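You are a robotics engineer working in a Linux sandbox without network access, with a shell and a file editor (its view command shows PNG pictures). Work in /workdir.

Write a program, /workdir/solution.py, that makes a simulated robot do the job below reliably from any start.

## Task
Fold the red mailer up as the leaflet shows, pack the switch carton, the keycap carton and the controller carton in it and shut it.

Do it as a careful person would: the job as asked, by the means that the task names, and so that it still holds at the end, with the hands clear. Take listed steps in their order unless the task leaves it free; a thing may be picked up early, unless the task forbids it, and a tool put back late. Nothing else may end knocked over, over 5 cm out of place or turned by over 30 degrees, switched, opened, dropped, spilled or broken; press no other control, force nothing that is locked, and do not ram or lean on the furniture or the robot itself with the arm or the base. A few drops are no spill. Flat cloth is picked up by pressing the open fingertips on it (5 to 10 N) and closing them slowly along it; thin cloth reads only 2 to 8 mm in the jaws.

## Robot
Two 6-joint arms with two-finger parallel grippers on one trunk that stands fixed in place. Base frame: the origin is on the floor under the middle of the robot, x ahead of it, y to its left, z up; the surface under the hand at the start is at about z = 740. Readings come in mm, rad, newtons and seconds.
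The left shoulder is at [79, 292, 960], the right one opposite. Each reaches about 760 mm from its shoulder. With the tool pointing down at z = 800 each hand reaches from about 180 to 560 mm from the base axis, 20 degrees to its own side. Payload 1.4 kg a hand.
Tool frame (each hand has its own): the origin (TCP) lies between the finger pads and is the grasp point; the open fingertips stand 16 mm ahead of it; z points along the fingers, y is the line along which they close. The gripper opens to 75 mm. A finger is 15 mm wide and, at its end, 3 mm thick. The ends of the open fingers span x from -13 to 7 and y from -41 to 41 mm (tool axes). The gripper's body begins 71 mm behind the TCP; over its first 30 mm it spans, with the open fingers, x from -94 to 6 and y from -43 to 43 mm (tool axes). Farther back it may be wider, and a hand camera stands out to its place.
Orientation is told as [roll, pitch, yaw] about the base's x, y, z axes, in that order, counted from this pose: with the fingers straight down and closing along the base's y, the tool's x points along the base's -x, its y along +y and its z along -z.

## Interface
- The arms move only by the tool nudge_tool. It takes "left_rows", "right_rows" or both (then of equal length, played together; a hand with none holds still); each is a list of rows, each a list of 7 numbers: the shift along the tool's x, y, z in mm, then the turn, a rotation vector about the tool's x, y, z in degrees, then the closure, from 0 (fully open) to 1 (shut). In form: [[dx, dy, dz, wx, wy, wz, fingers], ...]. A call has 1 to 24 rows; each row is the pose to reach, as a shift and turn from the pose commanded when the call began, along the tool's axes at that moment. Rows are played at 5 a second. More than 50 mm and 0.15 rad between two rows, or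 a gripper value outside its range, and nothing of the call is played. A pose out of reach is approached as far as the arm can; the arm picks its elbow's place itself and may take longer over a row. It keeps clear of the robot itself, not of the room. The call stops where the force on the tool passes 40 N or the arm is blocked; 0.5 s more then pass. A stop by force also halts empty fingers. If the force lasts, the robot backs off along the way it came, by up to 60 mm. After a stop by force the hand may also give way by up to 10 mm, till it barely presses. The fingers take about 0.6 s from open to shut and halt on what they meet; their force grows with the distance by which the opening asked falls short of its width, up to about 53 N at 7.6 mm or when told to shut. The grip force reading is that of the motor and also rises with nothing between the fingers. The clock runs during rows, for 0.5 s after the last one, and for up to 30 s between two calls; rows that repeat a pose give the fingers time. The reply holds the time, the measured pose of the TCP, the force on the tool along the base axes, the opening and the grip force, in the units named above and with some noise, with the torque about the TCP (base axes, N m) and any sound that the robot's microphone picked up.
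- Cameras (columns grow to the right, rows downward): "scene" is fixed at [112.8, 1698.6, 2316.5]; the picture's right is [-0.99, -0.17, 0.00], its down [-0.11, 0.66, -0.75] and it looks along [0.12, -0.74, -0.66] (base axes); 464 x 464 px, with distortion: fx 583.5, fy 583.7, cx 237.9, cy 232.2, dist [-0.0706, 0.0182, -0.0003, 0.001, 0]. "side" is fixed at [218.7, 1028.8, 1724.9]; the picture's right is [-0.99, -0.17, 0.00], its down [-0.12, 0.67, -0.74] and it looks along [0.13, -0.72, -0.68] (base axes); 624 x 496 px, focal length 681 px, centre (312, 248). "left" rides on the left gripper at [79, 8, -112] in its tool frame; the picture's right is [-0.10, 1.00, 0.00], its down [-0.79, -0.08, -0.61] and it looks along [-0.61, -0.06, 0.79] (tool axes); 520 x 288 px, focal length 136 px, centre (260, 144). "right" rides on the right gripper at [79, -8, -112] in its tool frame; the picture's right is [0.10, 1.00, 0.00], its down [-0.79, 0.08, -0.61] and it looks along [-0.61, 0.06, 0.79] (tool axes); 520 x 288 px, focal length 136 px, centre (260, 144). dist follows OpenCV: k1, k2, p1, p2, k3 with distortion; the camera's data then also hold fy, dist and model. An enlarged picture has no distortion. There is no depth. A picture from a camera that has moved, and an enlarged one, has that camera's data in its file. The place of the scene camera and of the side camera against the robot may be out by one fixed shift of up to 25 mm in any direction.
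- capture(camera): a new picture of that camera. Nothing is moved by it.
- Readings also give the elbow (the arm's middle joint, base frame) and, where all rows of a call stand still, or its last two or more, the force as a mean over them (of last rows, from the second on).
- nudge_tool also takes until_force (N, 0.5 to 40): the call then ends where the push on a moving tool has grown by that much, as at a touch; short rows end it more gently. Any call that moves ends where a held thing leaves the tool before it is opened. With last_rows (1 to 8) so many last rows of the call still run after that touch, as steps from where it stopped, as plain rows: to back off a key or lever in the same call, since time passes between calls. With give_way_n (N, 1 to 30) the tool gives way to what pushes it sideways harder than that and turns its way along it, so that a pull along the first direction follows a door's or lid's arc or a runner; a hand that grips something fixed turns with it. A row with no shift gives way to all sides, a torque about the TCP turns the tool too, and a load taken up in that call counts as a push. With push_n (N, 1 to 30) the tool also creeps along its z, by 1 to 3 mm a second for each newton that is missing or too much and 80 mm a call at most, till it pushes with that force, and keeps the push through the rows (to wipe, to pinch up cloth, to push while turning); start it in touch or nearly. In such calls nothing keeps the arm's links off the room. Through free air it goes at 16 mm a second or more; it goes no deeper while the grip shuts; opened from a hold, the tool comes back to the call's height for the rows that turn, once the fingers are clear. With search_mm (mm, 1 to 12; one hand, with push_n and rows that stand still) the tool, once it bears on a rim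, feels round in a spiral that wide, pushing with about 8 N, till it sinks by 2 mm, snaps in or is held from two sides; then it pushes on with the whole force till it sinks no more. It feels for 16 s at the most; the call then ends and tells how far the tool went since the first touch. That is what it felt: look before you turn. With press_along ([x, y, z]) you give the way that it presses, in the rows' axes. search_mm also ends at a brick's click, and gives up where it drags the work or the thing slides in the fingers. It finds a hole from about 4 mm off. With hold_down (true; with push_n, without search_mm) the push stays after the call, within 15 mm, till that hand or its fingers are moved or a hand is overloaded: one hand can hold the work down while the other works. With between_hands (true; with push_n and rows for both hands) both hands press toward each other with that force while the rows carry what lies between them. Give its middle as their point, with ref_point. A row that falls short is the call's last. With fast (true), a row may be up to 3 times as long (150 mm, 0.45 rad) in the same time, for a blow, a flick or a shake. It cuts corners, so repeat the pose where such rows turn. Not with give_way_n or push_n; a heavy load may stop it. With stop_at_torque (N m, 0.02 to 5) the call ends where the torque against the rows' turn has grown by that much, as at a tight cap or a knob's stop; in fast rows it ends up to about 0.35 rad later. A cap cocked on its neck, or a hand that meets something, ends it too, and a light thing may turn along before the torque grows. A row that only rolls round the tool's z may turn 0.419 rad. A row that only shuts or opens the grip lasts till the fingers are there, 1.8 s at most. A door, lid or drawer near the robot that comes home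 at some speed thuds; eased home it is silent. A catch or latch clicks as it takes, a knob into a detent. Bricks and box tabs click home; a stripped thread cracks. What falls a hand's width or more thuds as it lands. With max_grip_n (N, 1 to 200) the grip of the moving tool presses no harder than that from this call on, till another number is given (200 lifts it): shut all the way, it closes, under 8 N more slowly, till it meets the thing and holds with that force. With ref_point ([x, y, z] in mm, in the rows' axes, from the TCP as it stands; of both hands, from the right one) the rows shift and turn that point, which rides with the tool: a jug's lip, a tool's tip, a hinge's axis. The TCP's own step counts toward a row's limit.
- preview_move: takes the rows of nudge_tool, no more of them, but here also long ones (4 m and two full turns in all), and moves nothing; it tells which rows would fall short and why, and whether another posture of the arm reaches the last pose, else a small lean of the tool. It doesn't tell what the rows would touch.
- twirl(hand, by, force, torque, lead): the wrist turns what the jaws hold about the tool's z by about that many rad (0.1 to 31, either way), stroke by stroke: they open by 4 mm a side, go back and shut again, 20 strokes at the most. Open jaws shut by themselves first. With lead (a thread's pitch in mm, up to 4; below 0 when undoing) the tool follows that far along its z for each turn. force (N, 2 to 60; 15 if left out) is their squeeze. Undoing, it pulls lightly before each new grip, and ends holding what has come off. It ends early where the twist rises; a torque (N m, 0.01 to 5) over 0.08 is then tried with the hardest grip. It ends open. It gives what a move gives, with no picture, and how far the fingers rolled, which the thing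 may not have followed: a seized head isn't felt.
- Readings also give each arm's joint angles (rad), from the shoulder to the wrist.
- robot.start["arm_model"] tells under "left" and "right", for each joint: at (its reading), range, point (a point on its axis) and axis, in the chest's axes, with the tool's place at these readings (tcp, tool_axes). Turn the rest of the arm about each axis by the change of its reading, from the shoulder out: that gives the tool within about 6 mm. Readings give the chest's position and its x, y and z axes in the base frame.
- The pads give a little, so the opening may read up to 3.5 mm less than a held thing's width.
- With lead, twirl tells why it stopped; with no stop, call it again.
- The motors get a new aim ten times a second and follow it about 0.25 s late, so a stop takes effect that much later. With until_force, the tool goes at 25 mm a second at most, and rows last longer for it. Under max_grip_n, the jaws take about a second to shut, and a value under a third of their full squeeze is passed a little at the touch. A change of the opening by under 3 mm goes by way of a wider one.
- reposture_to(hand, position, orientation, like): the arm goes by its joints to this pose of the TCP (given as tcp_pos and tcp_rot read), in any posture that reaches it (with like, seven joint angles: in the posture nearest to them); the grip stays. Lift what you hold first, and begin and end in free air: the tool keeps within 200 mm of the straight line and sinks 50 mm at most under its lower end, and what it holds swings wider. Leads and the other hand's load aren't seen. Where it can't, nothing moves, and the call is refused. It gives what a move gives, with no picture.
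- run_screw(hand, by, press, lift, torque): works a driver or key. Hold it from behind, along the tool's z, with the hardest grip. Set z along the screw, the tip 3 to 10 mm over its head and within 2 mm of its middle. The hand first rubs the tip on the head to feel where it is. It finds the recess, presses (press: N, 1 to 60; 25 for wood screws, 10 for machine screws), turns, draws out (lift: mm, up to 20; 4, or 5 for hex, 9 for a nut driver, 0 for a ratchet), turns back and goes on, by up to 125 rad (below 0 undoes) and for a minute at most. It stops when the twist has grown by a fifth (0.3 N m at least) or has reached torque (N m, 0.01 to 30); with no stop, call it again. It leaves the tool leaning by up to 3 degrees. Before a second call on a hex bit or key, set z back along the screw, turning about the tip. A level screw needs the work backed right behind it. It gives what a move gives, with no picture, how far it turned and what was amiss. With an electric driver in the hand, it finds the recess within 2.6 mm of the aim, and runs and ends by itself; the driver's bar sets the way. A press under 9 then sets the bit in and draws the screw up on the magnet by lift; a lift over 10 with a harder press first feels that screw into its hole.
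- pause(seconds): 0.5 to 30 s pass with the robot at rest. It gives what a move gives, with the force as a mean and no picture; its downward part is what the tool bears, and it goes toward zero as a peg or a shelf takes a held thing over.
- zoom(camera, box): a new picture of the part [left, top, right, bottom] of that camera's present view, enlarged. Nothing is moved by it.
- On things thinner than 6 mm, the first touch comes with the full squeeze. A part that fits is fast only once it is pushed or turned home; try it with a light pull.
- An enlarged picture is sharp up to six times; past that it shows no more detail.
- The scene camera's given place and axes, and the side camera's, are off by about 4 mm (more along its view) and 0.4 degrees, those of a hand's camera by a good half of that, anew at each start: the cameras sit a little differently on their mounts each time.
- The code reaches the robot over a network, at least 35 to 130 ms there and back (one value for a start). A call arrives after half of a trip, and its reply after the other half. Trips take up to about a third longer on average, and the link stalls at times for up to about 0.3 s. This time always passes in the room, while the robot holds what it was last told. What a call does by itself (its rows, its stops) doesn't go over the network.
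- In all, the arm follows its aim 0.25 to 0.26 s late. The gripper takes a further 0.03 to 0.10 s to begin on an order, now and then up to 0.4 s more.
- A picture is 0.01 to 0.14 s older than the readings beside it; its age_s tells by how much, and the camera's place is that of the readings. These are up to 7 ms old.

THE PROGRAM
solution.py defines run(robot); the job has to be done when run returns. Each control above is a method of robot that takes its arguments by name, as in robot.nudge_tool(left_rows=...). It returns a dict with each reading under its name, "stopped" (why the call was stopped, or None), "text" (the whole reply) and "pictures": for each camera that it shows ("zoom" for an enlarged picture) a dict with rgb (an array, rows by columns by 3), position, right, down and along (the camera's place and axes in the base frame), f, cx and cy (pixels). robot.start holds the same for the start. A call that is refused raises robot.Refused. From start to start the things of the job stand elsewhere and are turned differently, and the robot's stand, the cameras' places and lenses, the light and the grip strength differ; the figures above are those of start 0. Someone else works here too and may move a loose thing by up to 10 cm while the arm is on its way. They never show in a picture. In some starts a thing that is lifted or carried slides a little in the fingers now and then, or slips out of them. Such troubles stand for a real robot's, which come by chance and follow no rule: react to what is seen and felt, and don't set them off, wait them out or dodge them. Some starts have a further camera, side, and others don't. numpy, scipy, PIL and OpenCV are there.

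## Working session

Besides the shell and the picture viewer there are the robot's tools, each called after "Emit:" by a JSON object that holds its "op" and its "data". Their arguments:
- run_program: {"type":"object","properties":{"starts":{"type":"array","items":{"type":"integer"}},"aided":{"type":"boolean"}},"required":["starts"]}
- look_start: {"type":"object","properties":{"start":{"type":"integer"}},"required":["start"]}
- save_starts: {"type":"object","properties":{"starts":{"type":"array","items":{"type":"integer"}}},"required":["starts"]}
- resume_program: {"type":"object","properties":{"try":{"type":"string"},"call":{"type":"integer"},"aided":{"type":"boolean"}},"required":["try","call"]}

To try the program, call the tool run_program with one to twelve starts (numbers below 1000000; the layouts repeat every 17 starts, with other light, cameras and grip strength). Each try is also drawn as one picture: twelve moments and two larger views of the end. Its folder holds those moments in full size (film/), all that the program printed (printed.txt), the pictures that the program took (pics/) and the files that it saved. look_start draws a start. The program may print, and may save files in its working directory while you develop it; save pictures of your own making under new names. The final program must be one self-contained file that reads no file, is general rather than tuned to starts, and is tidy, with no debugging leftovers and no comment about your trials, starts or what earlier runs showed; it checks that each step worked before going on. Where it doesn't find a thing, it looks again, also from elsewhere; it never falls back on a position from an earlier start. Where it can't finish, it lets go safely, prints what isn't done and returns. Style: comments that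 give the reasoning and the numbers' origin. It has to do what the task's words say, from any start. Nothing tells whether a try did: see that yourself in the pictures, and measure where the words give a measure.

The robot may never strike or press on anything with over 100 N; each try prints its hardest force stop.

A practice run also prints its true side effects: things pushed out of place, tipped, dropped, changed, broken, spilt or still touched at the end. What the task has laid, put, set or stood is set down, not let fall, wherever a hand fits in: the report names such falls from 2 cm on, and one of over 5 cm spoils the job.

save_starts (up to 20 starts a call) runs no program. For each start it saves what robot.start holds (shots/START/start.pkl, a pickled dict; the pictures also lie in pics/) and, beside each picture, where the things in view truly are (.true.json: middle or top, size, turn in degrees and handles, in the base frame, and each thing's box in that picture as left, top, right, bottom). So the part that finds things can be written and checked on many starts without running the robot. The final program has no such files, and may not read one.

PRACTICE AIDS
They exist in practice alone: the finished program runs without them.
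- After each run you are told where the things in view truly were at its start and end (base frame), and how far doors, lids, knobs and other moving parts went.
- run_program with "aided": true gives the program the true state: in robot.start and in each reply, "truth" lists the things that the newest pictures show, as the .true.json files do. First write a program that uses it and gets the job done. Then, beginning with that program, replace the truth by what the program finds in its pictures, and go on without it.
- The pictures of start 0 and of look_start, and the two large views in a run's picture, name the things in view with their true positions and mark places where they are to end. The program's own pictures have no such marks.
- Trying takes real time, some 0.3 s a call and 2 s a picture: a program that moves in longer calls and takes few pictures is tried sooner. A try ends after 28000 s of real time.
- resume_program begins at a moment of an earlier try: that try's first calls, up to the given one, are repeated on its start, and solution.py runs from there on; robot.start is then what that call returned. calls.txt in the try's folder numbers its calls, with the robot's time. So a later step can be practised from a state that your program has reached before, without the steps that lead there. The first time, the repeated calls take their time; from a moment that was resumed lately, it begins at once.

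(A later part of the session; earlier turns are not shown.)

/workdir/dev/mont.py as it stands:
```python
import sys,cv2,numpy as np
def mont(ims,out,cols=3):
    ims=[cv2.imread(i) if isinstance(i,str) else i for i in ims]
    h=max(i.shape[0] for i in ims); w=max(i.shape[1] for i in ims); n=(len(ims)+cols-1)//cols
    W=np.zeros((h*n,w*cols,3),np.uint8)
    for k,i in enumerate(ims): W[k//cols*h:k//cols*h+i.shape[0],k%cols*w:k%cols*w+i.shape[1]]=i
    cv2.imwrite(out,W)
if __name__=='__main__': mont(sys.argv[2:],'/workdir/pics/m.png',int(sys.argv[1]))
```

```bash
cd /workdir/dev; cat x.py; cat arm.py
```

```text
R0=np.array([[0,-1,0],[-1,0,0],[0,0,-1.]])
SIDE={'right':1,'left':-1}; OTHER={'right':'left','left':'right'}
def held(lean=0,pitch=0,yaw=0):
    """Right hand's attitude in the box frame. lean: top outward, pitch: top toward the robot, yaw: fin inward."""
    return ry(lean)@rx(pitch)@rz(yaw)@R0
def W(g,h,p,R,F=(0,0,0),pt=TIP,*more):
    """more: further (force, tool point) pairs"""
    M=g.B[:3,:3]@np.diag([SIDE[h],1,1.]); Y=np.diag([1,SIDE[h],1.]); R=M@R@Y
    w=sum(np.r_[M@f,np.cross(R@Y@(np.array(at)-TIP),M@f)] for f,at in((F,pt),*more))
    return pose(g.B[:3,3]+M@p-R@Y@pt,R),w
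def loc(g,h): return apply(inv(g.B),g.arm[h].tip())*[SIDE[h],1,1]
def felt(g,h): return g.B[:3,:3].T@g.arm[h].felt()*[SIDE[h],1,1]
def st(g,h,*a): log(*a,loc(g,h),'F',felt(g,h),g.angles())
def go(g,h,*ws,**k): return g.go(h,*[W(g,h,*w) for w in ws],**k)
def both(g,h,a,b,**k):
    P={h:[W(g,h,*w) for w in a],OTHER[h]:[W(g,OTHER[h],*w) for w in b]}
    return g.both(P['left'],P['right'],**k)
def press(p,R,N=22): return [(np.add(p,[0,0,25]),R),(np.add(p,[0,0,5]),R),(p,R,(0,0,-N))]
def look(g,h,free={},tag=''):
    a=g.arm[h]; pic=g.snap(h); C=a.true()@a.cam
    rec(kind='look',pic=dict(pic),C=C,B=g.B,fold=dict(g.fold),truth=dict(g.truth),fresh=g.fresh)
    g.B,g.fold,q=fit_box([(pic,C)],g.B,g.fold,free)
    log('look',tag,g.B[:2,3],np.degrees(logrot(g.B[:3,:3]))[2],{n:round(g.fold[n]) for n in free},q['n'],q['share'],q['res'],'T:',g.angles())
    if q['n']: cv2.imwrite('look%03d.png'%g.calls,overlay(pic,q['cams'][0],g.B,g.fold))
def peek(g,p=(0,0,40),half=170,cam='side'): g.zoom_at(cam,g.at(*p),half)
def on_panel(g,name,p,**ang): return apply(panel_poses({**g.fold,**ang})[name],p)
def lifted(T,z): return pose(T[:3,3]+[0,0,z],T[:3,:3])
def drag(g,B1,P=(175,-15,3),R=None,N=3):
    R=held(15,15,0) if R is None else R
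    both(g,'right',press(P,R,N),press(P,R,N))
    B0=g.B; paths={h:[] for h in HANDS}; prev={h:W(g,h,P,R)[0][:3,3] for h in HANDS}
    for s in np.linspace(0,1,11)[1:]:
        g.B=blend(B0,B1,s)
        for h in HANDS:
            T=W(g,h,P,R)[0]; paths[h].append((T,np.r_[.55*N*unit(T[:3,3]-prev[h])+[0,0,-N],0,0,0])); prev[h]=T[:3,3]
    for h in HANDS: paths[h].append(paths[h][-1])
    g.both(paths['left'],paths['right'])
    up=[(P,R),(np.add(P,[0,0,30]),R)]; both(g,'right',up,up)
def front_edge(g,u,th,R,N,T,c,r=109.4,z=3):
    p=on_panel(g,'front',(u,-r,z),front=th); t=np.radians(th)
    return (p,R,(0,N*np.cos(t)+T*np.sin(t),-N*np.sin(t)+T*np.cos(t)),c)
O=np.zeros(3)
END=np.array([[x,y,16.] for x in(-4,6) for y in(-2.2,2.2)])
def sole(R): return END[(END@R[2]).argmin()]
def land(p,R,N=1,pt=None,top=25,side=(0,0)):
    """Down to a touch: the finger's lowest corner ends at height p[2], pt over p."""
    pt=sole(R) if pt is None else np.array(pt,float); p=np.add(p,[0,0,R[2]@(pt-sole(R))])
    return [(p+[0,0,z],R,O,pt) for z in(top,13,7,3.5)]+[(p,R,(0,0,-min(N,2)),pt),(p,R,(*side,-N),pt)]
def press(p,R,N=19,side=(0,0)): return land(p,R,N,side=side)
VIEW=((170,-120,110),held(10,0,25))
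def home(g,*hs,x=325,y=170,z=110):
    """Viewing pose, fixed in the robot's frame."""
    B=g.B; g.B=pose([x,0,TABLE],rz(-90)); P={h:g.line(h,W(g,h,(y,0,z),held(10,0,25))) for h in hs or HANDS}; g.B=B; g.play(P)
HINGE=np.array([0,-51.5,1.5])
def tipped(f): return pose(HINGE-rx(f)@HINGE,rx(f))
def show(g,f,**fold):
    """dry run only: check the present hand poses against this state of the box"""
    if 'clear' in globals():
        B=g.B; old=g.fold; g.B=B@tipped(f); g.fold={**old,**fold}; g.play({h:[(a.aim,a.push)] for h,a in g.arm.items()}); g.B=B; g.fold=old
import base64
HANDS=('left','right'); TABLE=740.
TIP=np.array([1.,0,16]); APEX=np.array([7.3,38.6,13.])
STICK=np.array([.003,.0065,.005,.004,.004,.004])
SPRING=np.array([80,80,80,10,10,10.])
LASH_TORQUE=np.array([1,1,1,.05,.03,.01])
PAR_MEAN=np.r_[np.zeros(6),[0,.001,0,.006,.006,0],[0,0,0,.001,.001,.001],np.zeros(12)]
PAR_SIGMA=np.r_[np.radians([.5,.7,.7,1.4,1.4,1.4]),[.0005,.001,.001,.004,.004,.003],[.001]*6,[.7]*3,np.radians([.25]*3),[2.]*3,np.radians([.7,.7,.2])]
def log(*a):
    with open('log.txt','a') as f: print(*[np.round(x,1).tolist() if isinstance(x,np.ndarray) else (round(float(x),2) if isinstance(x,float) else x) for x in a],file=f)
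def rec(**k):
    with open('rec.pkl','ab') as f: pickle.dump(k,f)
def twist(x): return pose(x[:3],rotvec(x[3:]))
def gap(A,B): return np.r_[A[:3,3]-B[:3,3],logrot(A[:3,:3]@B[:3,:3].T)]
def tip_pose(p,R): return pose(np.asarray(p,float)-R@TIP,R)
class Stop(Exception): pass
class Arm:
    def __init__(s,name,start):
        s.name=name; s.chain=Chain(start['arm_model'][name],np.array(start['chest position']))
        s.cmd=pose(start[name+'_tcp_pos'],from_rpy(start[name+'_tcp_rot'])); s.aim=s.cmd; s.grip=0.
        s.q=s.chain.at.copy(); s.qaim=s.q.copy(); s.side=np.zeros(6); s.trim=np.zeros(6); s.push=np.zeros(6); s.qcmd=s.q.copy()
        s.cam=inv(s.cmd)@cam_pose(start['pictures'][name]); s.par=PAR_MEAN.copy()
    def sag(s,q):
        F,J,P=s.chain.fk(q,True); com=[(P[1]+P[2])/2,(P[2]+P[3])/2,P[4],(P[5]*2+F[:3,3])/3]
        return np.array([sum(m*np.cross(c-P[i],[0,0,-.00981])@J[3:,i] for c,m,f in zip(com,(1.5,1,.8,.9),(1,2,3,5)) if f>=i) for i in range(6)])
    def bent(s,par,sag): return par[:6]+par[6:12]*sag+par[12:18]*np.tanh(sag/LASH_TORQUE)
    def stand(s,par): return pose(s.chain.pt[0])@twist(par[24:])@pose(-s.chain.pt[0])
    def true(s,q=None,par=None,sag=None):
        q=s.q if q is None else q; par=s.par if par is None else par
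        return s.stand(par)@s.chain.fk(q+s.bent(par,s.sag(q) if sag is None else sag))@twist(par[18:24])
    def joints(s,T,q,margin=0.):
        qt,e=s.chain.ik(inv(s.stand(s.par))@T@inv(twist(s.par[18:24])),q+s.par[:6],margin)
        return qt-s.bent(s.par,s.sag(qt)),e
    def give(s,q):
        F,J,_=s.chain.fk(q,True); return np.r_[J[:3]+np.cross(J[3:].T,F[:3,:3]@TIP).T,J[3:]].T/1000/SPRING[:,None]
    def command(s,T,F):
        q,e=s.joints(T,s.qaim)
        if e>2: log('  unreachable',s.name,e,q,T[:3,3]); raise Stop('unreachable')
        qc=q+s.give(q)@F
        s.side=np.clip(s.side+(q-s.qaim)/.004,-1,1); s.qaim=q; s.aim=T; s.push=F; s.qcmd=qc+STICK*s.side+s.trim
        return s.chain.fk(s.qcmd)
    def felt(s):
        w=np.array([.2,.2,.2,1,1,1])*SPRING/10
        return np.linalg.lstsq(s.give(s.q)[:,:3]*w[:,None],(s.qcmd-s.q-STICK*s.side)*w,rcond=None)[0]
    def tip(s): return apply(s.true(),TIP)
class Rig:
    def __init__(s,robot,state=None):
        s.robot=robot; s.truth={}; s.calls=0; s.views=[]
        if state: s.__dict__.update(state)
        else: s.arm={h:Arm(h,robot.start) for h in HANDS}; s.fixed={c:p for c,p in robot.start['pictures'].items() if c not in HANDS}
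        s.note(robot.start)
    def save(s,name):
        st={k:v for k,v in s.__dict__.items() if k not in('robot','r')}
        st['arm']={h:{k:(v.__dict__ if k=='chain' else v) for k,v in a.__dict__.items()} for h,a in s.arm.items()}
        st['fixed']={c:{**p,'rgb':np.zeros(p['rgb'].shape[:2]+(0,))} for c,p in s.fixed.items()}
        pickle.dump(st,open('st_%s.pkl'%name,'wb')); log('== saved',name,'call',s.calls,'t',s.r['t'])
    def call(s,name,**k):
        s.calls+=1; return s.note(getattr(s.robot,name)(**k))
    def note(s,r):
        for e in r.get('truth',[]): s.truth[e['name'].replace('red mailer ','')]=e
        s.fresh=[e['name'].replace('red mailer ','') for e in r.get('truth',[])]
        if 'left_tcp_pos' in r:
            s.r=r
            for h,a in s.arm.items(): a.q=np.array(r[h+'_joint angles'])[JOINTS]
        return r
    def angles(s):
        m=s.truth['red mailer']
        return ' '.join('%s=%d'%(SHORT.get(k,k),s.truth[k]['now']) for k in sorted(s.fresh) if 'now' in s.truth[k] and abs(s.truth[k]['now'])>.5)+' | %d %d %d y%d t%s'%(*m['centre'],m['yaw'],m.get('tilt'))
    def play(s,paths,grips={},**kw):
        n=max(len(p) for p in paths.values())
        for first in range(0,n,24):
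            args={}
            for h,p in paths.items():
                a=s.arm[h]; I=inv(a.cmd); a.grip=grips.get(h,a.grip); rows=[]
                for i in range(first,min(n,first+24)):
                    a.cmd=a.command(*p[min(i,len(p)-1)]); D=I@a.cmd
                    rows.append([*map(float,D[:3,3]),*map(float,np.degrees(logrot(D[:3,:3]))),float(a.grip)])
                args[h+'_rows']=rows
            r=s.call('nudge_tool',**args,**kw)
            rec(kind='move',aim={h:a.aim for h,a in s.arm.items()},true={h:a.true() for h,a in s.arm.items()},r={k:v for k,v in r.items() if k not in('pictures','text')})
            extra=[l for l in r['text'].split('\n') if not l.startswith(('left_','right_','chest','t:','stops so far')) and 'joints allow' not in l]
            if r['stopped'] or extra: log('  !!',r['stopped'],extra)
            if r['stopped']: s.resync(); raise Stop(r['stopped'])
            if 'out of reach' in r['text']: raise Stop('short')
        return r
    def resync(s):
        for h,a in s.arm.items():
            a.cmd=pose(s.r[h+'_tcp_pos'],from_rpy(s.r[h+'_tcp_rot'])); a.qaim=a.q.copy(); a.qcmd=a.q.copy(); a.aim=a.true(); a.push=np.zeros(6); a.side=np.zeros(6)
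    def line(s,h,*Ts,mm=35,rad=.11):
        out=[]; A,F=s.arm[h].aim,s.arm[h].push
        for B in Ts:
            B,G=B if isinstance(B,tuple) else (B,np.zeros(6)); dF=np.linalg.norm((G-F)*[1,1,.6,.005,.005,.005])
            d=gap(A,B); n=int(max(1,np.ceil(np.linalg.norm(d[:3])/mm+dF/3),np.ceil(np.linalg.norm(d[3:])/rad+dF/4)))
            out+=[(blend(A,B,k),F+(G-F)*k) for k in np.arange(1,n+1)/n]; A,F=B,G
        return out
    def go(s,h,*Ts,grip=None,mm=35,**kw):
        return s.play({h:s.line(h,*Ts,mm=mm)},{} if grip is None else {h:grip},**kw)
    def both(s,L,R,mm=35,grips={}):
        return s.play({'left':s.line('left',*L,mm=mm),'right':s.line('right',*R,mm=mm)},grips)
    def err(s,h): return s.arm[h].tip()-apply(s.arm[h].aim,TIP)
    def force(s,h): return np.array(s.r[h+'_force'])
    def snap(s,cam): return s.call('capture',camera=cam)['pictures'][cam]
    def zoom(s,cam,box): return s.call('zoom',camera=cam,box=[float(b) for b in box])['pictures']['zoom']
    def zoom_at(s,cam,P,half):
        pic=s.fixed[cam]; X=apply(inv(cam_pose(pic)),P); x,y=project(pic,X); w=half/X[2]*pic['f']; H,W=pic['rgb'].shape[:2]
        return s.zoom(cam,[max(0,x-w),max(0,y-w),min(W,x+w),min(H,y+w)])
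    def at(s,u,v,z=0): return apply(s.B,[u,v,z])
SHORT={'front wall':'front','back wall':'back','tuck flap':'tuck'}
for _w,_s in(('left','L'),('right','R')):
    for _a,_b in(('outer wall','outer'),('wall top','top'),('inner wall','inner'),('front ear','fear'),('back ear','bear'),('lid wing','wing')): SHORT[_w+' '+_a]=_b+_s
def restore(robot):
    st=pickle.loads(base64.b64decode(STATE))
    for h,d in st['arm'].items():
        a=Arm.__new__(Arm); a.push=np.zeros(3); a.qcmd=d['q']; a.__dict__.update(d); a.push=np.r_[a.push,0,0,0][:6]; a.chain=Chain.__new__(Chain); a.chain.__dict__.update(d['chain']); st['arm'][h]=a
    return Rig(robot,st)
def find_tips(g,h):
    a=g.arm[h]; pic=g.zoom(h,[205,105,315,165]); R=cv2.GaussianBlur(pic['rgb'][...,0].astype('f4'),(0,0),1)
    seen=[]; I=inv(a.cam)
    for sg in(-1,1):
        x,y=project(pic,apply(I,APEX*[1,sg,1])).astype(int); x0,y0=max(0,x-45),max(0,y-45)
        w=R[y0:y+60,x0:x+45]; dark=w<(np.median(w[:12])+np.percentile(w[-30:],15))/2
        n,lab,stats,_=cv2.connectedComponentsWithStats(dark.astype('u1')); k=1+stats[1:,4].argmax(); ys,xs=np.nonzero(lab==k)
        top=ys<=ys.min()+3; seen.append([xs[top].mean()+x0,ys.min()+y0-.5])
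    from scipy.optimize import least_squares
    o=least_squares(lambda d:(project(pic,apply(I,APEX*np.array([[1,-1,1],[1,1,1]])+d))-seen).ravel(),np.zeros(3))
    log('tips',h,o.x,o.fun); a.cam=pose(-o.x)@a.cam
def solve_calibration(g):
    from scipy.optimize import least_squares
    B0=g.B; n=len(PAR_MEAN)
    def unpack(x): return {'left':PAR_MEAN+x[:n]*PAR_SIGMA,'right':PAR_MEAN+x[n:2*n]*PAR_SIGMA},B0@pose([*x[-3:-1],0],rz(x[-1]))
    def res(x):
        par,B=unpack(x); out=[x[:-3]]
        for h,q,sag,T in g.views:
            out.append(gap(g.arm[h].true(q,par[h],sag),B@T@inv(g.arm[h].cam))*[2,2,2,500,500,500])
        return np.concatenate(out)
    o=least_squares(res,np.zeros(2*n+3),max_nfev=4); par,g.B=unpack(o.x)
    for h in HANDS: g.arm[h].par=par[h]; g.arm[h].aim=g.arm[h].true(g.arm[h].qaim)
    log('calib',o.fun[2*n:].reshape(-1,6).std(0),g.B[:3,3],np.degrees(logrot(g.B[:3,:3]))[2]); rec(kind='calib',x=o.x)
def view(g,h):
    a=g.arm[h]; pic=g.snap(h); T,n,res=fit_flat(pic,inv(a.true()@a.cam)@g.B)
    if n>100 and res<.2: g.views.append((h,a.q.copy(),a.sag(a.q),inv(T)))
    else: log('bad view',h,n,res)
    return inv(T)@inv(a.cam)
def calibrate(g):
    c=g.B[:3,3]
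    for h,sg in(('right',-1),('left',1)):
        o='left' if h=='right' else 'right'
        g.go(o,pose([300,-330*sg,900],R_DOWN))
        for k,(dx,dy,z,yaw,pitch,roll) in enumerate([(40,40,110,20,0,0),(0,0,70,80,-15,0),(-40,20,80,70,0,-25),(30,90,70,40,-30,10),(100,140,70,0,0,25),(100,50,90,-15,-15,-20),(80,40,70,60,-25,15)]):
            T=pose(c+[dx,dy*sg,z],rz(-sg*yaw)@ry(pitch)@rx(-sg*roll)@R_DOWN); g.go(h,T,T)
            if k==0: find_tips(g,h)
            view(g,h)
    solve_calibration(g)
```

Emit:
{"op": "resume_program", "data": {"try": "043_start3", "call": 102, "aided": true}}

```text
start 3: the program ran to its end; ended at 378 s after 55 calls; force stops 0; side effects: none; picture: runs/045_start3/film.png
truly, at the start (base frame, mm): red mailer middle [313.0, 25.0, 741.0], turned -89.0 degrees; switch carton middle [493.0, 246.0, 749.0], turned -125.0 degrees; red mailer inside top [317.0, 25.0, 743.0], turned -89.0 degrees; keycap carton middle [352.0, -318.0, 748.0], turned -103.0 degrees; controller carton middle [471.0, -212.0, 748.0], turned -173.0 degrees; red mailer right inner wall middle [317.0, -161.0, 741.0], turned to -0.0 degrees (shut 90.0, open 0.0); red mailer right wall top middle [316.0, -130.0, 741.0], turned to -0.0 degrees (shut 90.0, open 0.0); red mailer right outer wall middle [316.0, -97.0, 741.0], turned to -0.0 degrees (shut 90.0, open 0.0); red mailer right back ear middle [394.0, -85.0, 741.0], turned to 0.0 degrees (shut 90.0, open 0.0); red mailer right front ear middle [236.0, -89.0, 741.0], turned to -0.0 degrees (shut 90.0, open 0.0); red mailer left front ear middle [231.0, 135.0, 741.0], turned to -0.0 degrees (shut 90.0, open 0.0); red mailer front wall middle [232.0, 23.0, 741.0], turned to 0.0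 degrees (shut 90.0, open 0.0); red mailer right lid wing middle [475.0, -74.0, 741.0], turned to 0.0 degrees (shut 90.0, open 0.0); red mailer left outer wall middle [309.0, 147.0, 741.0], turned to -0.0 degrees (shut 90.0, open 0.0); red mailer left wall top middle [309.0, 180.0, 741.0], turned to -0.0 degrees (shut 90.0, open 0.0); red mailer left inner wall middle [308.0, 211.0, 741.0], turned to -0.0 degrees (shut 90.0, open 0.0)
truly, at the end (base frame, mm): red mailer middle [425.0, 1.0, 741.0], turned -91.0 degrees; switch carton middle [425.0, 371.0, 749.0], turned 180.0 degrees; red mailer inside top [429.0, 1.0, 743.0], turned -91.0 degrees; keycap carton middle [367.0, -370.0, 748.0], turned -180.0 degrees; controller carton middle [479.0, -371.0, 748.0], turned -180.0 degrees; red mailer left front ear middle [392.0, 92.0, 773.0], turned to 88.6 degrees (shut 90.0, open 0.0); red mailer right front ear middle [388.0, -88.0, 773.0], turned to 91.6 degrees (shut 90.0, open 0.0); red mailer right inner wall middle [421.0, -186.0, 742.0], turned to 0.1 degrees (shut 90.0, open 0.0); red mailer right wall top middle [422.0, -154.0, 742.0], turned to -0.1 degrees (shut 90.0, open 0.0); red mailer left inner wall middle [429.0, 187.0, 742.0], turned to -0.0 degrees (shut 90.0, open 0.0); red mailer left wall top middle [428.0, 156.0, 742.0], turned to 0.1 degrees (shut 90.0, open 0.0); red mailer right outer wall middle [423.0, -122.0, 742.0], turned to 0.0 degrees (shut 90.0, open 0.0); red mailer left outer wall middle [427.0, 123.0, 742.0], turned to 0.0 degrees (shut 90.0, open 0.0); red mailer right back ear middle [462.0, -92.0, 775.0], turned to 85.6 degrees (shut 90.0, open 0.0); red mailer left back ear middle [466.0, 92.0, 775.0], turned to 84.8 degrees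 (shut 90.0, open 0.0); red mailer right lid wing middle [505.0, -104.0, 845.0], turned to 8.4 degrees (shut 90.0, open 0.0)
truly, parts that move: red mailer right inner wall turns from 90 (shut) to 0 (open) degrees: -0 at the start, -0 to 0.1 on the way, 0.1 at the end; red mailer right wall top turns from 90 (shut) to 0 (open) degrees: -0 at the start, -0.1 to -0 on the way, -0.1 at the end; red mailer right outer wall turns from 90 (shut) to 0 (open) degrees: -0 at the start, -0 to 0.1 on the way, 0 at the end; red mailer right back ear turns from 90 (shut) to 0 (open) degrees: 0 at the start, -9.4 to 143.7 on the way, 85.6 at the end; red mailer right front ear turns from 90 (shut) to 0 (open) degrees: -0 at the start, -10.4 to 153.5 on the way, 91.6 at the end; red mailer left front ear turns from 90 (shut) to 0 (open) degrees: -0 at the start, -10.4 to 148.7 on the way, 88.6 at the end; red mailer front wall turns from 90 (shut) to 0 (open) degrees: 0 at the start, 0 to 139.8 on the way, 78.3 at the end; red mailer right lid wing turns from 90 (shut) to 0 (open) degrees: 0 at the start, 0 to 17.1 on the way, 8.4 at the end
```

```bash
cd /workdir/dev; cat v.sh m.sh; ./v.sh 4 12
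```

```text
#!/bin/bash
cd /workdir; d=$(ls -d runs/* | tail -1); cut -c1-330 $d/log.txt; tail -1 $d/calls.txt; tail -3 $d/printed.txt
f=$(ls $d/${3:-pics/*zoom.png} 2>/dev/null| tail -${2:-2}); [ -z "$f" ] && f=$(ls $d/film/* | tail -1)
python3 dev/mont.py ${1:-2} $f
#!/bin/bash
# m.sh run:state experiment
ST=$1 /workdir/dev/mk.sh kin.py model.py arm.py fit.py x.py steps.py $2
54.83 err [0.7, 11.1, 5.8] M 193.15 [27.1, -75.0, 39.4] F [-0.2, 2.9, 1.6] back=71 front=62 bearL=0 lid=0 bearR=0 | 424 1 741 y-91 t0
75 err [1.5, 6.1, 1.5] M 191.06 [28.1, -62.9, 44.1] F [0.7, 2.8, 2.3] back=71 front=76 bearL=0 lid=0 bearR=0 | 424 1 741 y-91 t0
85 err [1.9, 11.0, 5.0] M 198.86 [28.4, -47.9, 49.7] F [-0.1, 4.6, 0.6] back=71 front=93 bearL=0 lid=0 bearR=0 | 424 1 741 y-91 t0
95 err [2.0, 10.9, 4.6] M 182.38 [28.5, -40.3, 49.5] F [0.2, 4.3, 0.0] back=71 front=101 bearL=0 lid=0 bearR=0 | 424 1 741 y-91 t0
105 err [2.3, 10.1, 5.3] M 187.26 [28.6, -33.4, 48.9] F [-0.3, 4.2, -1.1] back=71 front=111 bearL=0 lid=0 bearR=0 | 425 1 741 y-91 t0
117 err [4.0, 7.6, 3.6] M 176.95 [30.1, -27.0, 44.0] F [-0.2, 3.6, -2.0] back=71 front=121 bearL=0 lid=0 bearR=0 | 425 1 741 y-91 t0
129 err [3.6, 6.0, 3.7] M 214.64 [29.6, -20.5, 39.2] F [-0.2, 3.3, -3.9] back=71 front=131 bearL=0 lid=0 bearR=0 | 425 1 741 y-91 t0
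141 err [3.0, 2.7, 5.2] M 470.26 [28.9, -17.1, 34.4] F [-2.3, 6.9, -8.5] back=71 front=138 bearL=0 fearL=-7 lid=0 bearR=0 fearR=-7 | 425 1 741 y-91 t0
look l [429.4, -0.5] -91.01 {'front': 71, 'back': 70, 'lid': 2} 283 0.67 0.15 T: bearL=0 fearL=0 bearR=0 fearR=0 wingR=8 | 425 1 741 y-91 t0
look r [429.6, 0.5] -91.45 {'front': 67, 'back': 71, 'lid': 2} 293 0.67 0.16 T: bearL=0 fearL=0 bearR=0 fearR=0 wingR=8 | 425 1 741 y-91 t0
== saved front call 124 t 244.0
back140 [93.3, -47.0, 70.2] F [-0.6, -1.4, -2.5] bearL=-4 fearL=0 topL=0 bearR=-3 fearR=0 wingR=17 | 425 1 741 y-91 t0
look l [428.7, -0.4] -91.13 {'front': 64, 'back': 83, 'lid': 2, 'wingR': 10} 334 0.8 0.16 T: fearL=0 topL=0 bearR=-1 fearR=0 wingR=8 | 424 1 741 y-91 t0
look r [428.9, 0.5] -91.65 {'front': 66, 'back': 83, 'lid': 2, 'wingR': 10} 306 0.7 0.2 T: fearL=0 topL=0 bearR=-1 fearR=0 wingR=8 | 424 1 741 y-91 t0
== saved walls call 133 t 280.9
look l [429.8, 0.8] -91.09 {'front': 63, 'back': 71, 'lid': 2, 'fearR': 81, 'bearR': 83} 289 0.69 0.17 T: front=78 fearL=0 topL=0 bearR=85 fearR=91 wingR=8 | 425 1 741 y-91 t0
look r [428.8, 1.0] -91.5 {'front': 68, 'back': 71, 'lid': 2, 'fearR': 81, 'bearR': 83} 275 0.63 0.18 T: front=78 fearL=0 topL=0 bearR=85 fearR=91 wingR=8 | 425 1 741 y-91 t0
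look l [428.2, -0.5] -91.31 {'front': 63, 'back': 71, 'lid': 1, 'fearL': 81, 'bearL': 80} 267 0.65 0.13 T: bearL=84 fearL=88 bearR=85 fearR=91 wingR=8 | 425 1 741 y-91 t0
look r [428.6, -0.3] -91.31 {'front': 63, 'back': 72, 'lid': 1, 'fearL': 70, 'bearL': 86} 271 0.63 0.11 T: bearL=84 fearL=88 bearR=85 fearR=91 wingR=8 | 425 1 741 y-91 t0
== saved ears call 157 t 377.7
157 378.1 s capture
```

View /workdir/pics/m.png

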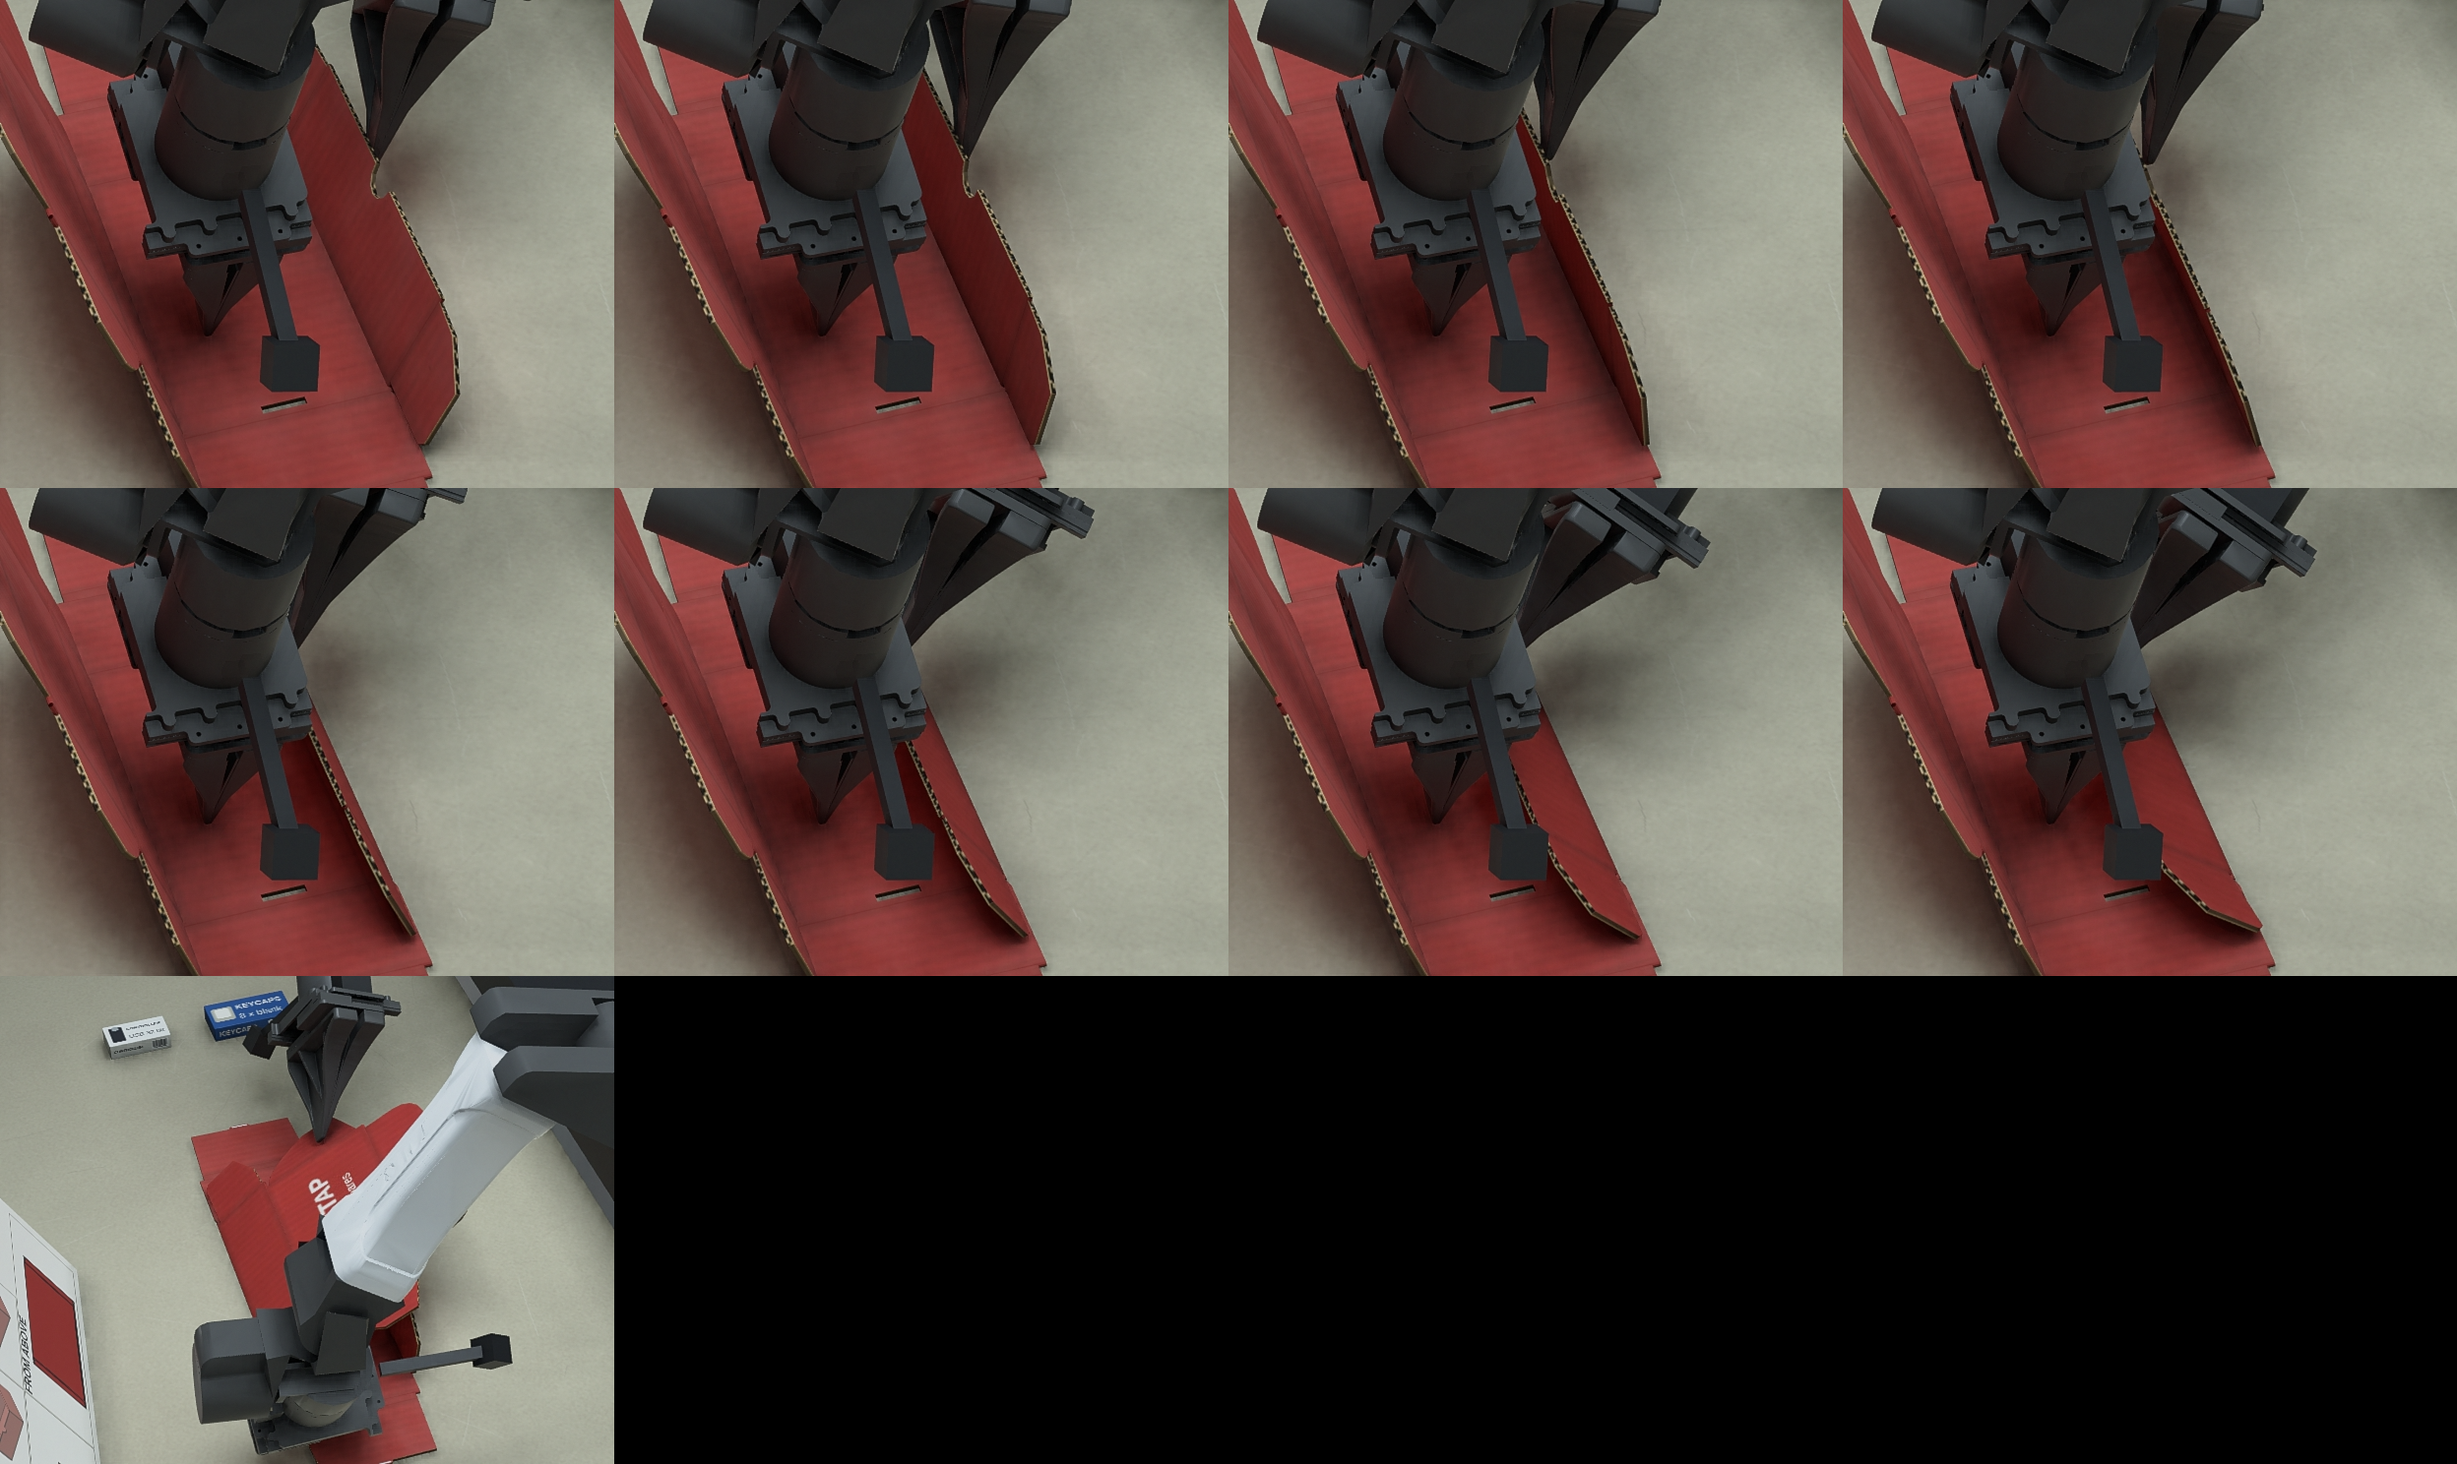

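```bash
cd /workdir; ls runs/045_start3 runs/045_start3/film; python3 dev/mont.py 2 $(ls runs/045_start3/look*.png | tail -2) $(ls runs/045_start3/film/* | tail -2); cat dev/fit.py dev/model.py
```

```text
runs/045_start3:
calls.txt
film
film.png
log.txt
look123.png
look124.png
look132.png
look133.png
look144.png
look145.png
look156.png
look157.png
pics
printed.txt
rec.pkl
solution.py
st_ears.pkl
st_front.pkl
st_walls.pkl

runs/045_start3/film:
00_200s.png
01_211s.png
02_236s.png
03_251s.png
04_272s.png
05_287s.png
06_287s.png
07_304s.png
08_321s.png
09_350s.png
10_369s.png
11_378s.png
def rim_points(step=4.):
    out=[]
    for k,(par,at,d,poly) in enumerate(PANELS.values()):
        pl=np.array(poly,float)
        for a,b in zip(pl,np.roll(pl,-1,0)):
            L=np.linalg.norm(b-a); t=(b-a)/(L+1e-9); n=int(L/step)
            out+=[[k,*(a+t*L*(i+.5)/n),t[1],-t[0]] for i in range(n)]
    out=np.array(out); z=np.zeros((len(out),1))
    return out[:,0].astype(int),np.c_[out[:,1:3],z],np.c_[out[:,3:],z]
RIM_K,RIM_P,RIM_N=rim_points()
NAMES=list(PANELS)
def carried(name):
    """Panels that a crease moves."""
    return [name]+[m for n,p in PANELS.items() if p[0]==name for m in carried(n)]
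MOVED={n:np.isin(RIM_K,[NAMES.index(m) for m in carried(n)]) for n in NAMES}
def facing(T):
    """Panel pose in a camera, shifted to the face that the camera sees."""
    return T@pose([0,0,CARD*(inv(T)[2,3]>CARD/2)])
def draw(pic,T,angles):
    mask=np.zeros(pic['rgb'].shape[:2],'u1')
    for n,P in panel_poses(angles).items():
        X=apply(facing(T@P),np.c_[PANELS[n][3],np.zeros(len(PANELS[n][3]))])
        if X[:,2].min()>10: cv2.fillPoly(mask,[np.round(project(pic,X)*16).astype('i4')],1,shift=4)
    return cv2.morphologyEx(mask,cv2.MORPH_CLOSE,np.ones((3,3),'u1'))
def colours(pic):
    """Per pixel: is it card, is it plainly something else (lit and not red)."""
    if 'card' not in pic:
        R,G,B=cv2.GaussianBlur(pic['rgb'].astype('f4'),(0,0),.6).transpose(2,0,1)
        pic['card']=(R-G>.38*R)&(R-G>10)&(B>.6*G)&(B<1.6*G+5)
        pic['green']=np.median(G[pic['card']]) if pic['card'].any() else 40
        pic['other']=(R-G<.25*R)&(G>1.15*pic['green'])
    return pic['card'],pic['other']
def edge_offsets(pic,T,angles,reach):
    """Silhouette points of the model (camera frame), their picture normals and how far off the seen edge lies."""
    card,other=colours(pic); H,W=card.shape
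    F=np.array([facing(T@P) for P in panel_poses(angles).values()])[RIM_K]
    turn=lambda V:np.einsum('nij,nj->ni',F[:,:3,:3],V)
    X=turn(RIM_P)+F[:,:3,3]; xy=project(pic,X)
    t=project(pic,X+turn(np.cross(RIM_N,[0,0,1])))-xy; out=project(pic,X+turn(RIM_N))-xy
    n=np.c_[t[:,1],-t[:,0]]; n/=np.linalg.norm(n,axis=1)[:,None]+1e-9; n*=np.sign((n*out).sum(1))[:,None]
    m=sample(draw(pic,T,angles),xy[:,None]+np.array([-4,-2,2,3.5,5,7])[None,:,None]*n[:,None])
    I=np.nonzero((X[:,2]>20)&(xy>3).all(1)&(xy<[W-4,H-4]).all(1)&m[:,:2].all(1)&~m[:,2:].any(1))[0]
    if len(I)<10: return I[:0],X[:0],n[:0],np.zeros(0),len(I)
    s=np.arange(-reach-6,reach+8.1,.5); L=xy[I,None]+s[None,:,None]*n[I,None]
    rgb=pic['rgb'].astype('f4'); a=sample(rgb[...,0]-rgb[...,1],L); c=sample(card.astype('f4'),L)>.5; o=sample(other.astype('f4'),L)>.5
    k=np.arange(12,len(s)-16); drop=a[:,k-2]+a[:,k-1]-a[:,k+1]-a[:,k+2]
    good=c[:,k-5]&~c[:,k+5]&(o[:,k+8]|o[:,k+15])
    score=np.where(good,drop,0)*(1-.5*np.abs(s[k])/reach); j=score.argmax(1); r=np.arange(len(j))
    jj=np.clip(j[:,None]+np.arange(-3,4),0,len(k)-1); w=np.maximum(drop[r[:,None],jj]-.3*drop[r,j][:,None],0)
    d=(w*s[k][jj]).sum(1)/(w.sum(1)+1e-9); ok=score[r,j]>5
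    return I[ok],X[I[ok]],n[I[ok]],d[ok],len(I)
def fit_box(shots,B,angles,free={},reach=(14,10,6,4,3,2,2),cam_sigma=(.7,.003)):
    """shots: (picture, camera pose). free: crease -> how far (degrees) it may be off."""
    angles={**{n:0. for n in free},**angles}; names=list(free); m=3+len(names); cams=[C for _,C in shots]
    sigma=np.r_[50,50,.5,np.radians([free[n] for n in names]),np.tile(np.repeat(cam_sigma,3),len(shots))]; total=np.zeros(len(sigma))
    for w in reach:
        Js=[];ds=[];seen=0; P=panel_poses(angles)
        for i,((pic,_),C) in enumerate(zip(shots,cams)):
            T=inv(C)@B; I,X,n,d,cnt=edge_offsets(pic,T,angles,w); seen+=cnt
            g=np.c_[n*pic['f']/X[:,2:],-(n*X[:,:2]).sum(1)*pic['f']/X[:,2]**2]
            about=lambda A,ax:(np.cross(A[:3,:3]@ax,X-A[:3,3])*g).sum(1)
            J=np.zeros((len(d),len(sigma))); J[:,:2]=g@T[:3,:2]; J[:,2]=about(T,[0,0,1])
            for j,name in enumerate(names):
                _,at,o,_=PANELS[name]; J[:,3+j]=about(T@P[name]@pose([*at,CARD/2]),[o[1],-o[0],0])*MOVED[name][I]
            J[:,m+6*i:m+6*i+6]=-np.c_[g,np.cross(X,g)]; Js.append(J);ds.append(d)
        J=np.vstack(Js); d=np.concatenate(ds)
        if len(d)<20: return B,angles,dict(n=0,share=0,res=9,sd=sigma[:m])
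        x=np.zeros(len(sigma))
        for sg in(w,w/2,w/4,max(.3,w/6)):
            wt=1/(1+((d-J@x)/sg)**2)/(.5*w)**2; A=J.T@(J*wt[:,None])+np.diag(sigma**-2); x=np.linalg.solve(A,J.T@(wt*d)-total/sigma**2)
        total+=x; B=B@pose([*x[:2],0],rotvec([0,0,x[2]]))
        for name,dx in zip(names,x[3:]): angles[name]+=np.degrees(dx)
        cams=[C@twist(x[m+6*i:m+6*i+6]) for i,C in enumerate(cams)]
    e=np.abs(d-J@x); sd=np.sqrt(np.diag(np.linalg.inv(A)))[:m]*np.r_[1,1,[57.3]*(m-2)]
    return B,angles,dict(n=int((e<1).sum()),share=(e<1).sum()/seen,res=float(np.median(e)),sd=sd,cams=cams)
def overlay(pic,C,B,angles,k=2):
    im=cv2.resize(pic['rgb'][...,::-1],None,fx=k,fy=k,interpolation=cv2.INTER_CUBIC)
    for n,P in panel_poses(angles).items():
        X=apply(facing(inv(C)@B@P),np.c_[PANELS[n][3],np.zeros(len(PANELS[n][3]))])
        if X[:,2].min()>10: cv2.polylines(im,[np.round(((project(pic,X)+.5)*k-.5)*16).astype('i4')],True,(0,255,255),1,cv2.LINE_AA,4)
    return im
CARD=3.0
def mirrored(half): return half+[(-u,v) for u,v in half[::-1]]
def flipped(pts,su,sv=1):
    out=[(u*su,v*sv) for u,v in pts]; return out if su*sv>0 else out[::-1]
EAR=[(90,55),(133,55),(137.4,59.3),(137.4,91.7),(112.8,105.9),(90,107.4)]
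PANELS={'base':(None,None,None,mirrored([(93,-51.5),(93,51.5)])),
 'front':('base',(0,-51.5),(0,-1),mirrored([(0,-98.6),(5.6,-100),(9.6,-104),(11,-109.4),(90,-109.4),(90,-51.5)])),
 'back':('base',(0,51.5),(0,1),mirrored([(90,51.5),(90,110)])),
 'lid':('back',(0,110),(0,1),mirrored([(82.3,110),(82.3,209.6)])),
 'tuck':('lid',(0,209.6),(0,1),mirrored([(77.3,209.6),(77.3,240),(75.6,248.3),(70.8,255.3),(63.8,259.9),(55.5,261.6)]))}
for _s,_u in(('R',1),('L',-1)):
    PANELS['outer'+_s]=('base',(93*_u,0),(_u,0),flipped([(93,-51.5),(99,-53),(151.3,-53),(151.3,53),(99,53),(93,51.5)],_u))
    PANELS['top'+_s]=('outer'+_s,(151.3*_u,0),(_u,0),flipped([(151.3,-48.9),(158.1,-48.7),(158.1,48.7),(151.3,48.9)],_u))
    PANELS['inner'+_s]=('top'+_s,(158.1*_u,0),(_u,0),flipped([(158.1,-48.7),(214,-45.5),(214,45.5),(158.1,48.7)],_u))
    PANELS['fear'+_s]=('front',(90*_u,0),(_u,0),flipped(EAR,_u,-1))
    PANELS['bear'+_s]=('back',(90*_u,0),(_u,0),flipped(EAR,_u))
    PANELS['wing'+_s]=('lid',(82.3*_u,0),(_u,0),flipped([(82.3,113.4),(90.4,114.2),(97.5,117.3),(104.9,122.4),(115,132.1),(123,142.5),(131,155),(131,186),(82.3,203.2)],_u))
def panel_poses(angles):
    out={}
    for n,(par,at,d,_) in PANELS.items():
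        if par is None: out[n]=np.eye(4); continue
        R=rotvec(np.array([d[1],-d[0],0])*np.radians(angles.get(n,0.))); p=np.array([*at,CARD/2])
        out[n]=out[par]@pose(p-R@p,R)
    return out
def flat_outline(step=3.):
    polys=[np.array(p[3],'f4') for p in PANELS.values()]; P=[];N=[]
    for pl in polys:
        for a,b in zip(pl,np.roll(pl,-1,0)):
            L=np.linalg.norm(b-a)
            if L<3: continue
            t=(b-a)/L; nrm=np.array([t[1],-t[0]]); k=max(1,int(L/step))
            for i in range(k):
                p=a+t*L*(i+.5)/k
                if all(cv2.pointPolygonTest(o,tuple(map(float,p+nrm*d)),False)<0 for o in polys for d in(1,3,5,7)):
                    P.append([*p,CARD]);N.append([*nrm,0])
    return np.array(P),np.array(N)
OUT_P,OUT_N=flat_outline()
def cam_pose(pic): return pose(pic['position'],Rot.from_matrix(np.c_[pic['right'],pic['down'],pic['along']]).as_matrix())
def project(pic,X):
    z=np.maximum(X[...,2],1e-3); x=X[...,0]/z; y=X[...,1]/z
    if 'dist' in pic:
        k1,k2,p1,p2,k3=pic['dist']; r=np.minimum(x*x+y*y,1.5); k=1+r*(k1+r*(k2+r*k3))
        x,y=x*k+2*p1*x*y+p2*(r+2*x*x),y*k+p1*(r+2*y*y)+2*p2*x*y
    return np.stack([x*pic['f']+pic['cx']-.5,y*pic.get('fy',pic['f'])+pic['cy']-.5],-1)
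def sample(img,xy):
    return cv2.remap(img,xy[...,0].astype('f4'),xy[...,1].astype('f4'),cv2.INTER_LINEAR,borderMode=cv2.BORDER_CONSTANT,borderValue=0)
def fit_flat(pic,T,reach=(30,30,20,12,8,5,3,2,2,2)):
    """T: blank in camera"""
    rgb=pic['rgb'].astype('f4'); H,W=rgb.shape[:2]
    red=rgb[...,0]-rgb[...,1]; lum=rgb[...,1]
    isred=(red>.35*rgb[...,0])&(red>15)&(rgb[...,2]>.6*lum); top=np.median(red[isred]) if isred.any() else 50; gr=np.median(lum[isred])
    for w in reach:
        X=apply(T,OUT_P); xy=project(pic,X); t=np.cross(OUT_N,[0,0,1])
        tt=project(pic,apply(T,OUT_P+t))-xy; nn=project(pic,apply(T,OUT_P+OUT_N))-xy
        n=np.c_[tt[:,1],-tt[:,0]]; n/=np.linalg.norm(n,axis=1)[:,None]+1e-9; n*=np.sign((n*nn).sum(1))[:,None]
        ok=(X[:,2]>20)&(xy[:,0]>3)&(xy[:,0]<W-4)&(xy[:,1]>3)&(xy[:,1]<H-4)
        s=np.arange(-w-6,w+8.1,.5); L=xy[:,None]+s[None,:,None]*n[:,None]
        a=sample(red,L); l=sample(lum,L)
        k=np.arange(12,len(s)-16)
        gdt=a[:,k-2]+a[:,k-1]-a[:,k+1]-a[:,k+2]
        good=(a[:,k-6]>.6*top)&(a[:,k+6]<.45*top)&(np.maximum(l[:,k+8],l[:,k+15])>gr*1.15)
        sc=np.where(good,gdt,0)*(1-.5*np.abs(s[k])/w); j=sc.argmax(1); I=np.arange(len(j))
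        ok&=sc[I,j]>.25*top
        jj=np.clip(j[:,None]+np.arange(-3,4),0,len(k)-1); gw=np.maximum(gdt[I[:,None],jj]-.3*gdt[I,j][:,None],0)
        d=(gw*s[k][jj]).sum(1)/(gw.sum(1)+1e-9)
        if ok.sum()<20: return T,0,99
        X=X[ok];n=n[ok];d=d[ok]; c=X.mean(0)
        g3=np.c_[n*pic['f']/X[:,2:],-(n*X[:,:2]).sum(1)*pic['f']/X[:,2]**2]
        J=np.c_[g3,np.cross(X-c,g3)]; x=np.zeros(6); pr=np.diag([1,1,1,200**2,200**2,200**2])*(.002*w*w)
        for sg in(w,w/2,w/4,w/6):
            wt=1/(1+((d-J@x)/sg)**2); x=np.linalg.solve(J.T@(J*wt[:,None])+pr,J.T@(wt*d))
        R=rotvec(x[3:]); T=pose(c+x[:3]-R@c,R)@T
    return T,int(ok.sum()),float(np.median(np.abs(d-J@x)))
```

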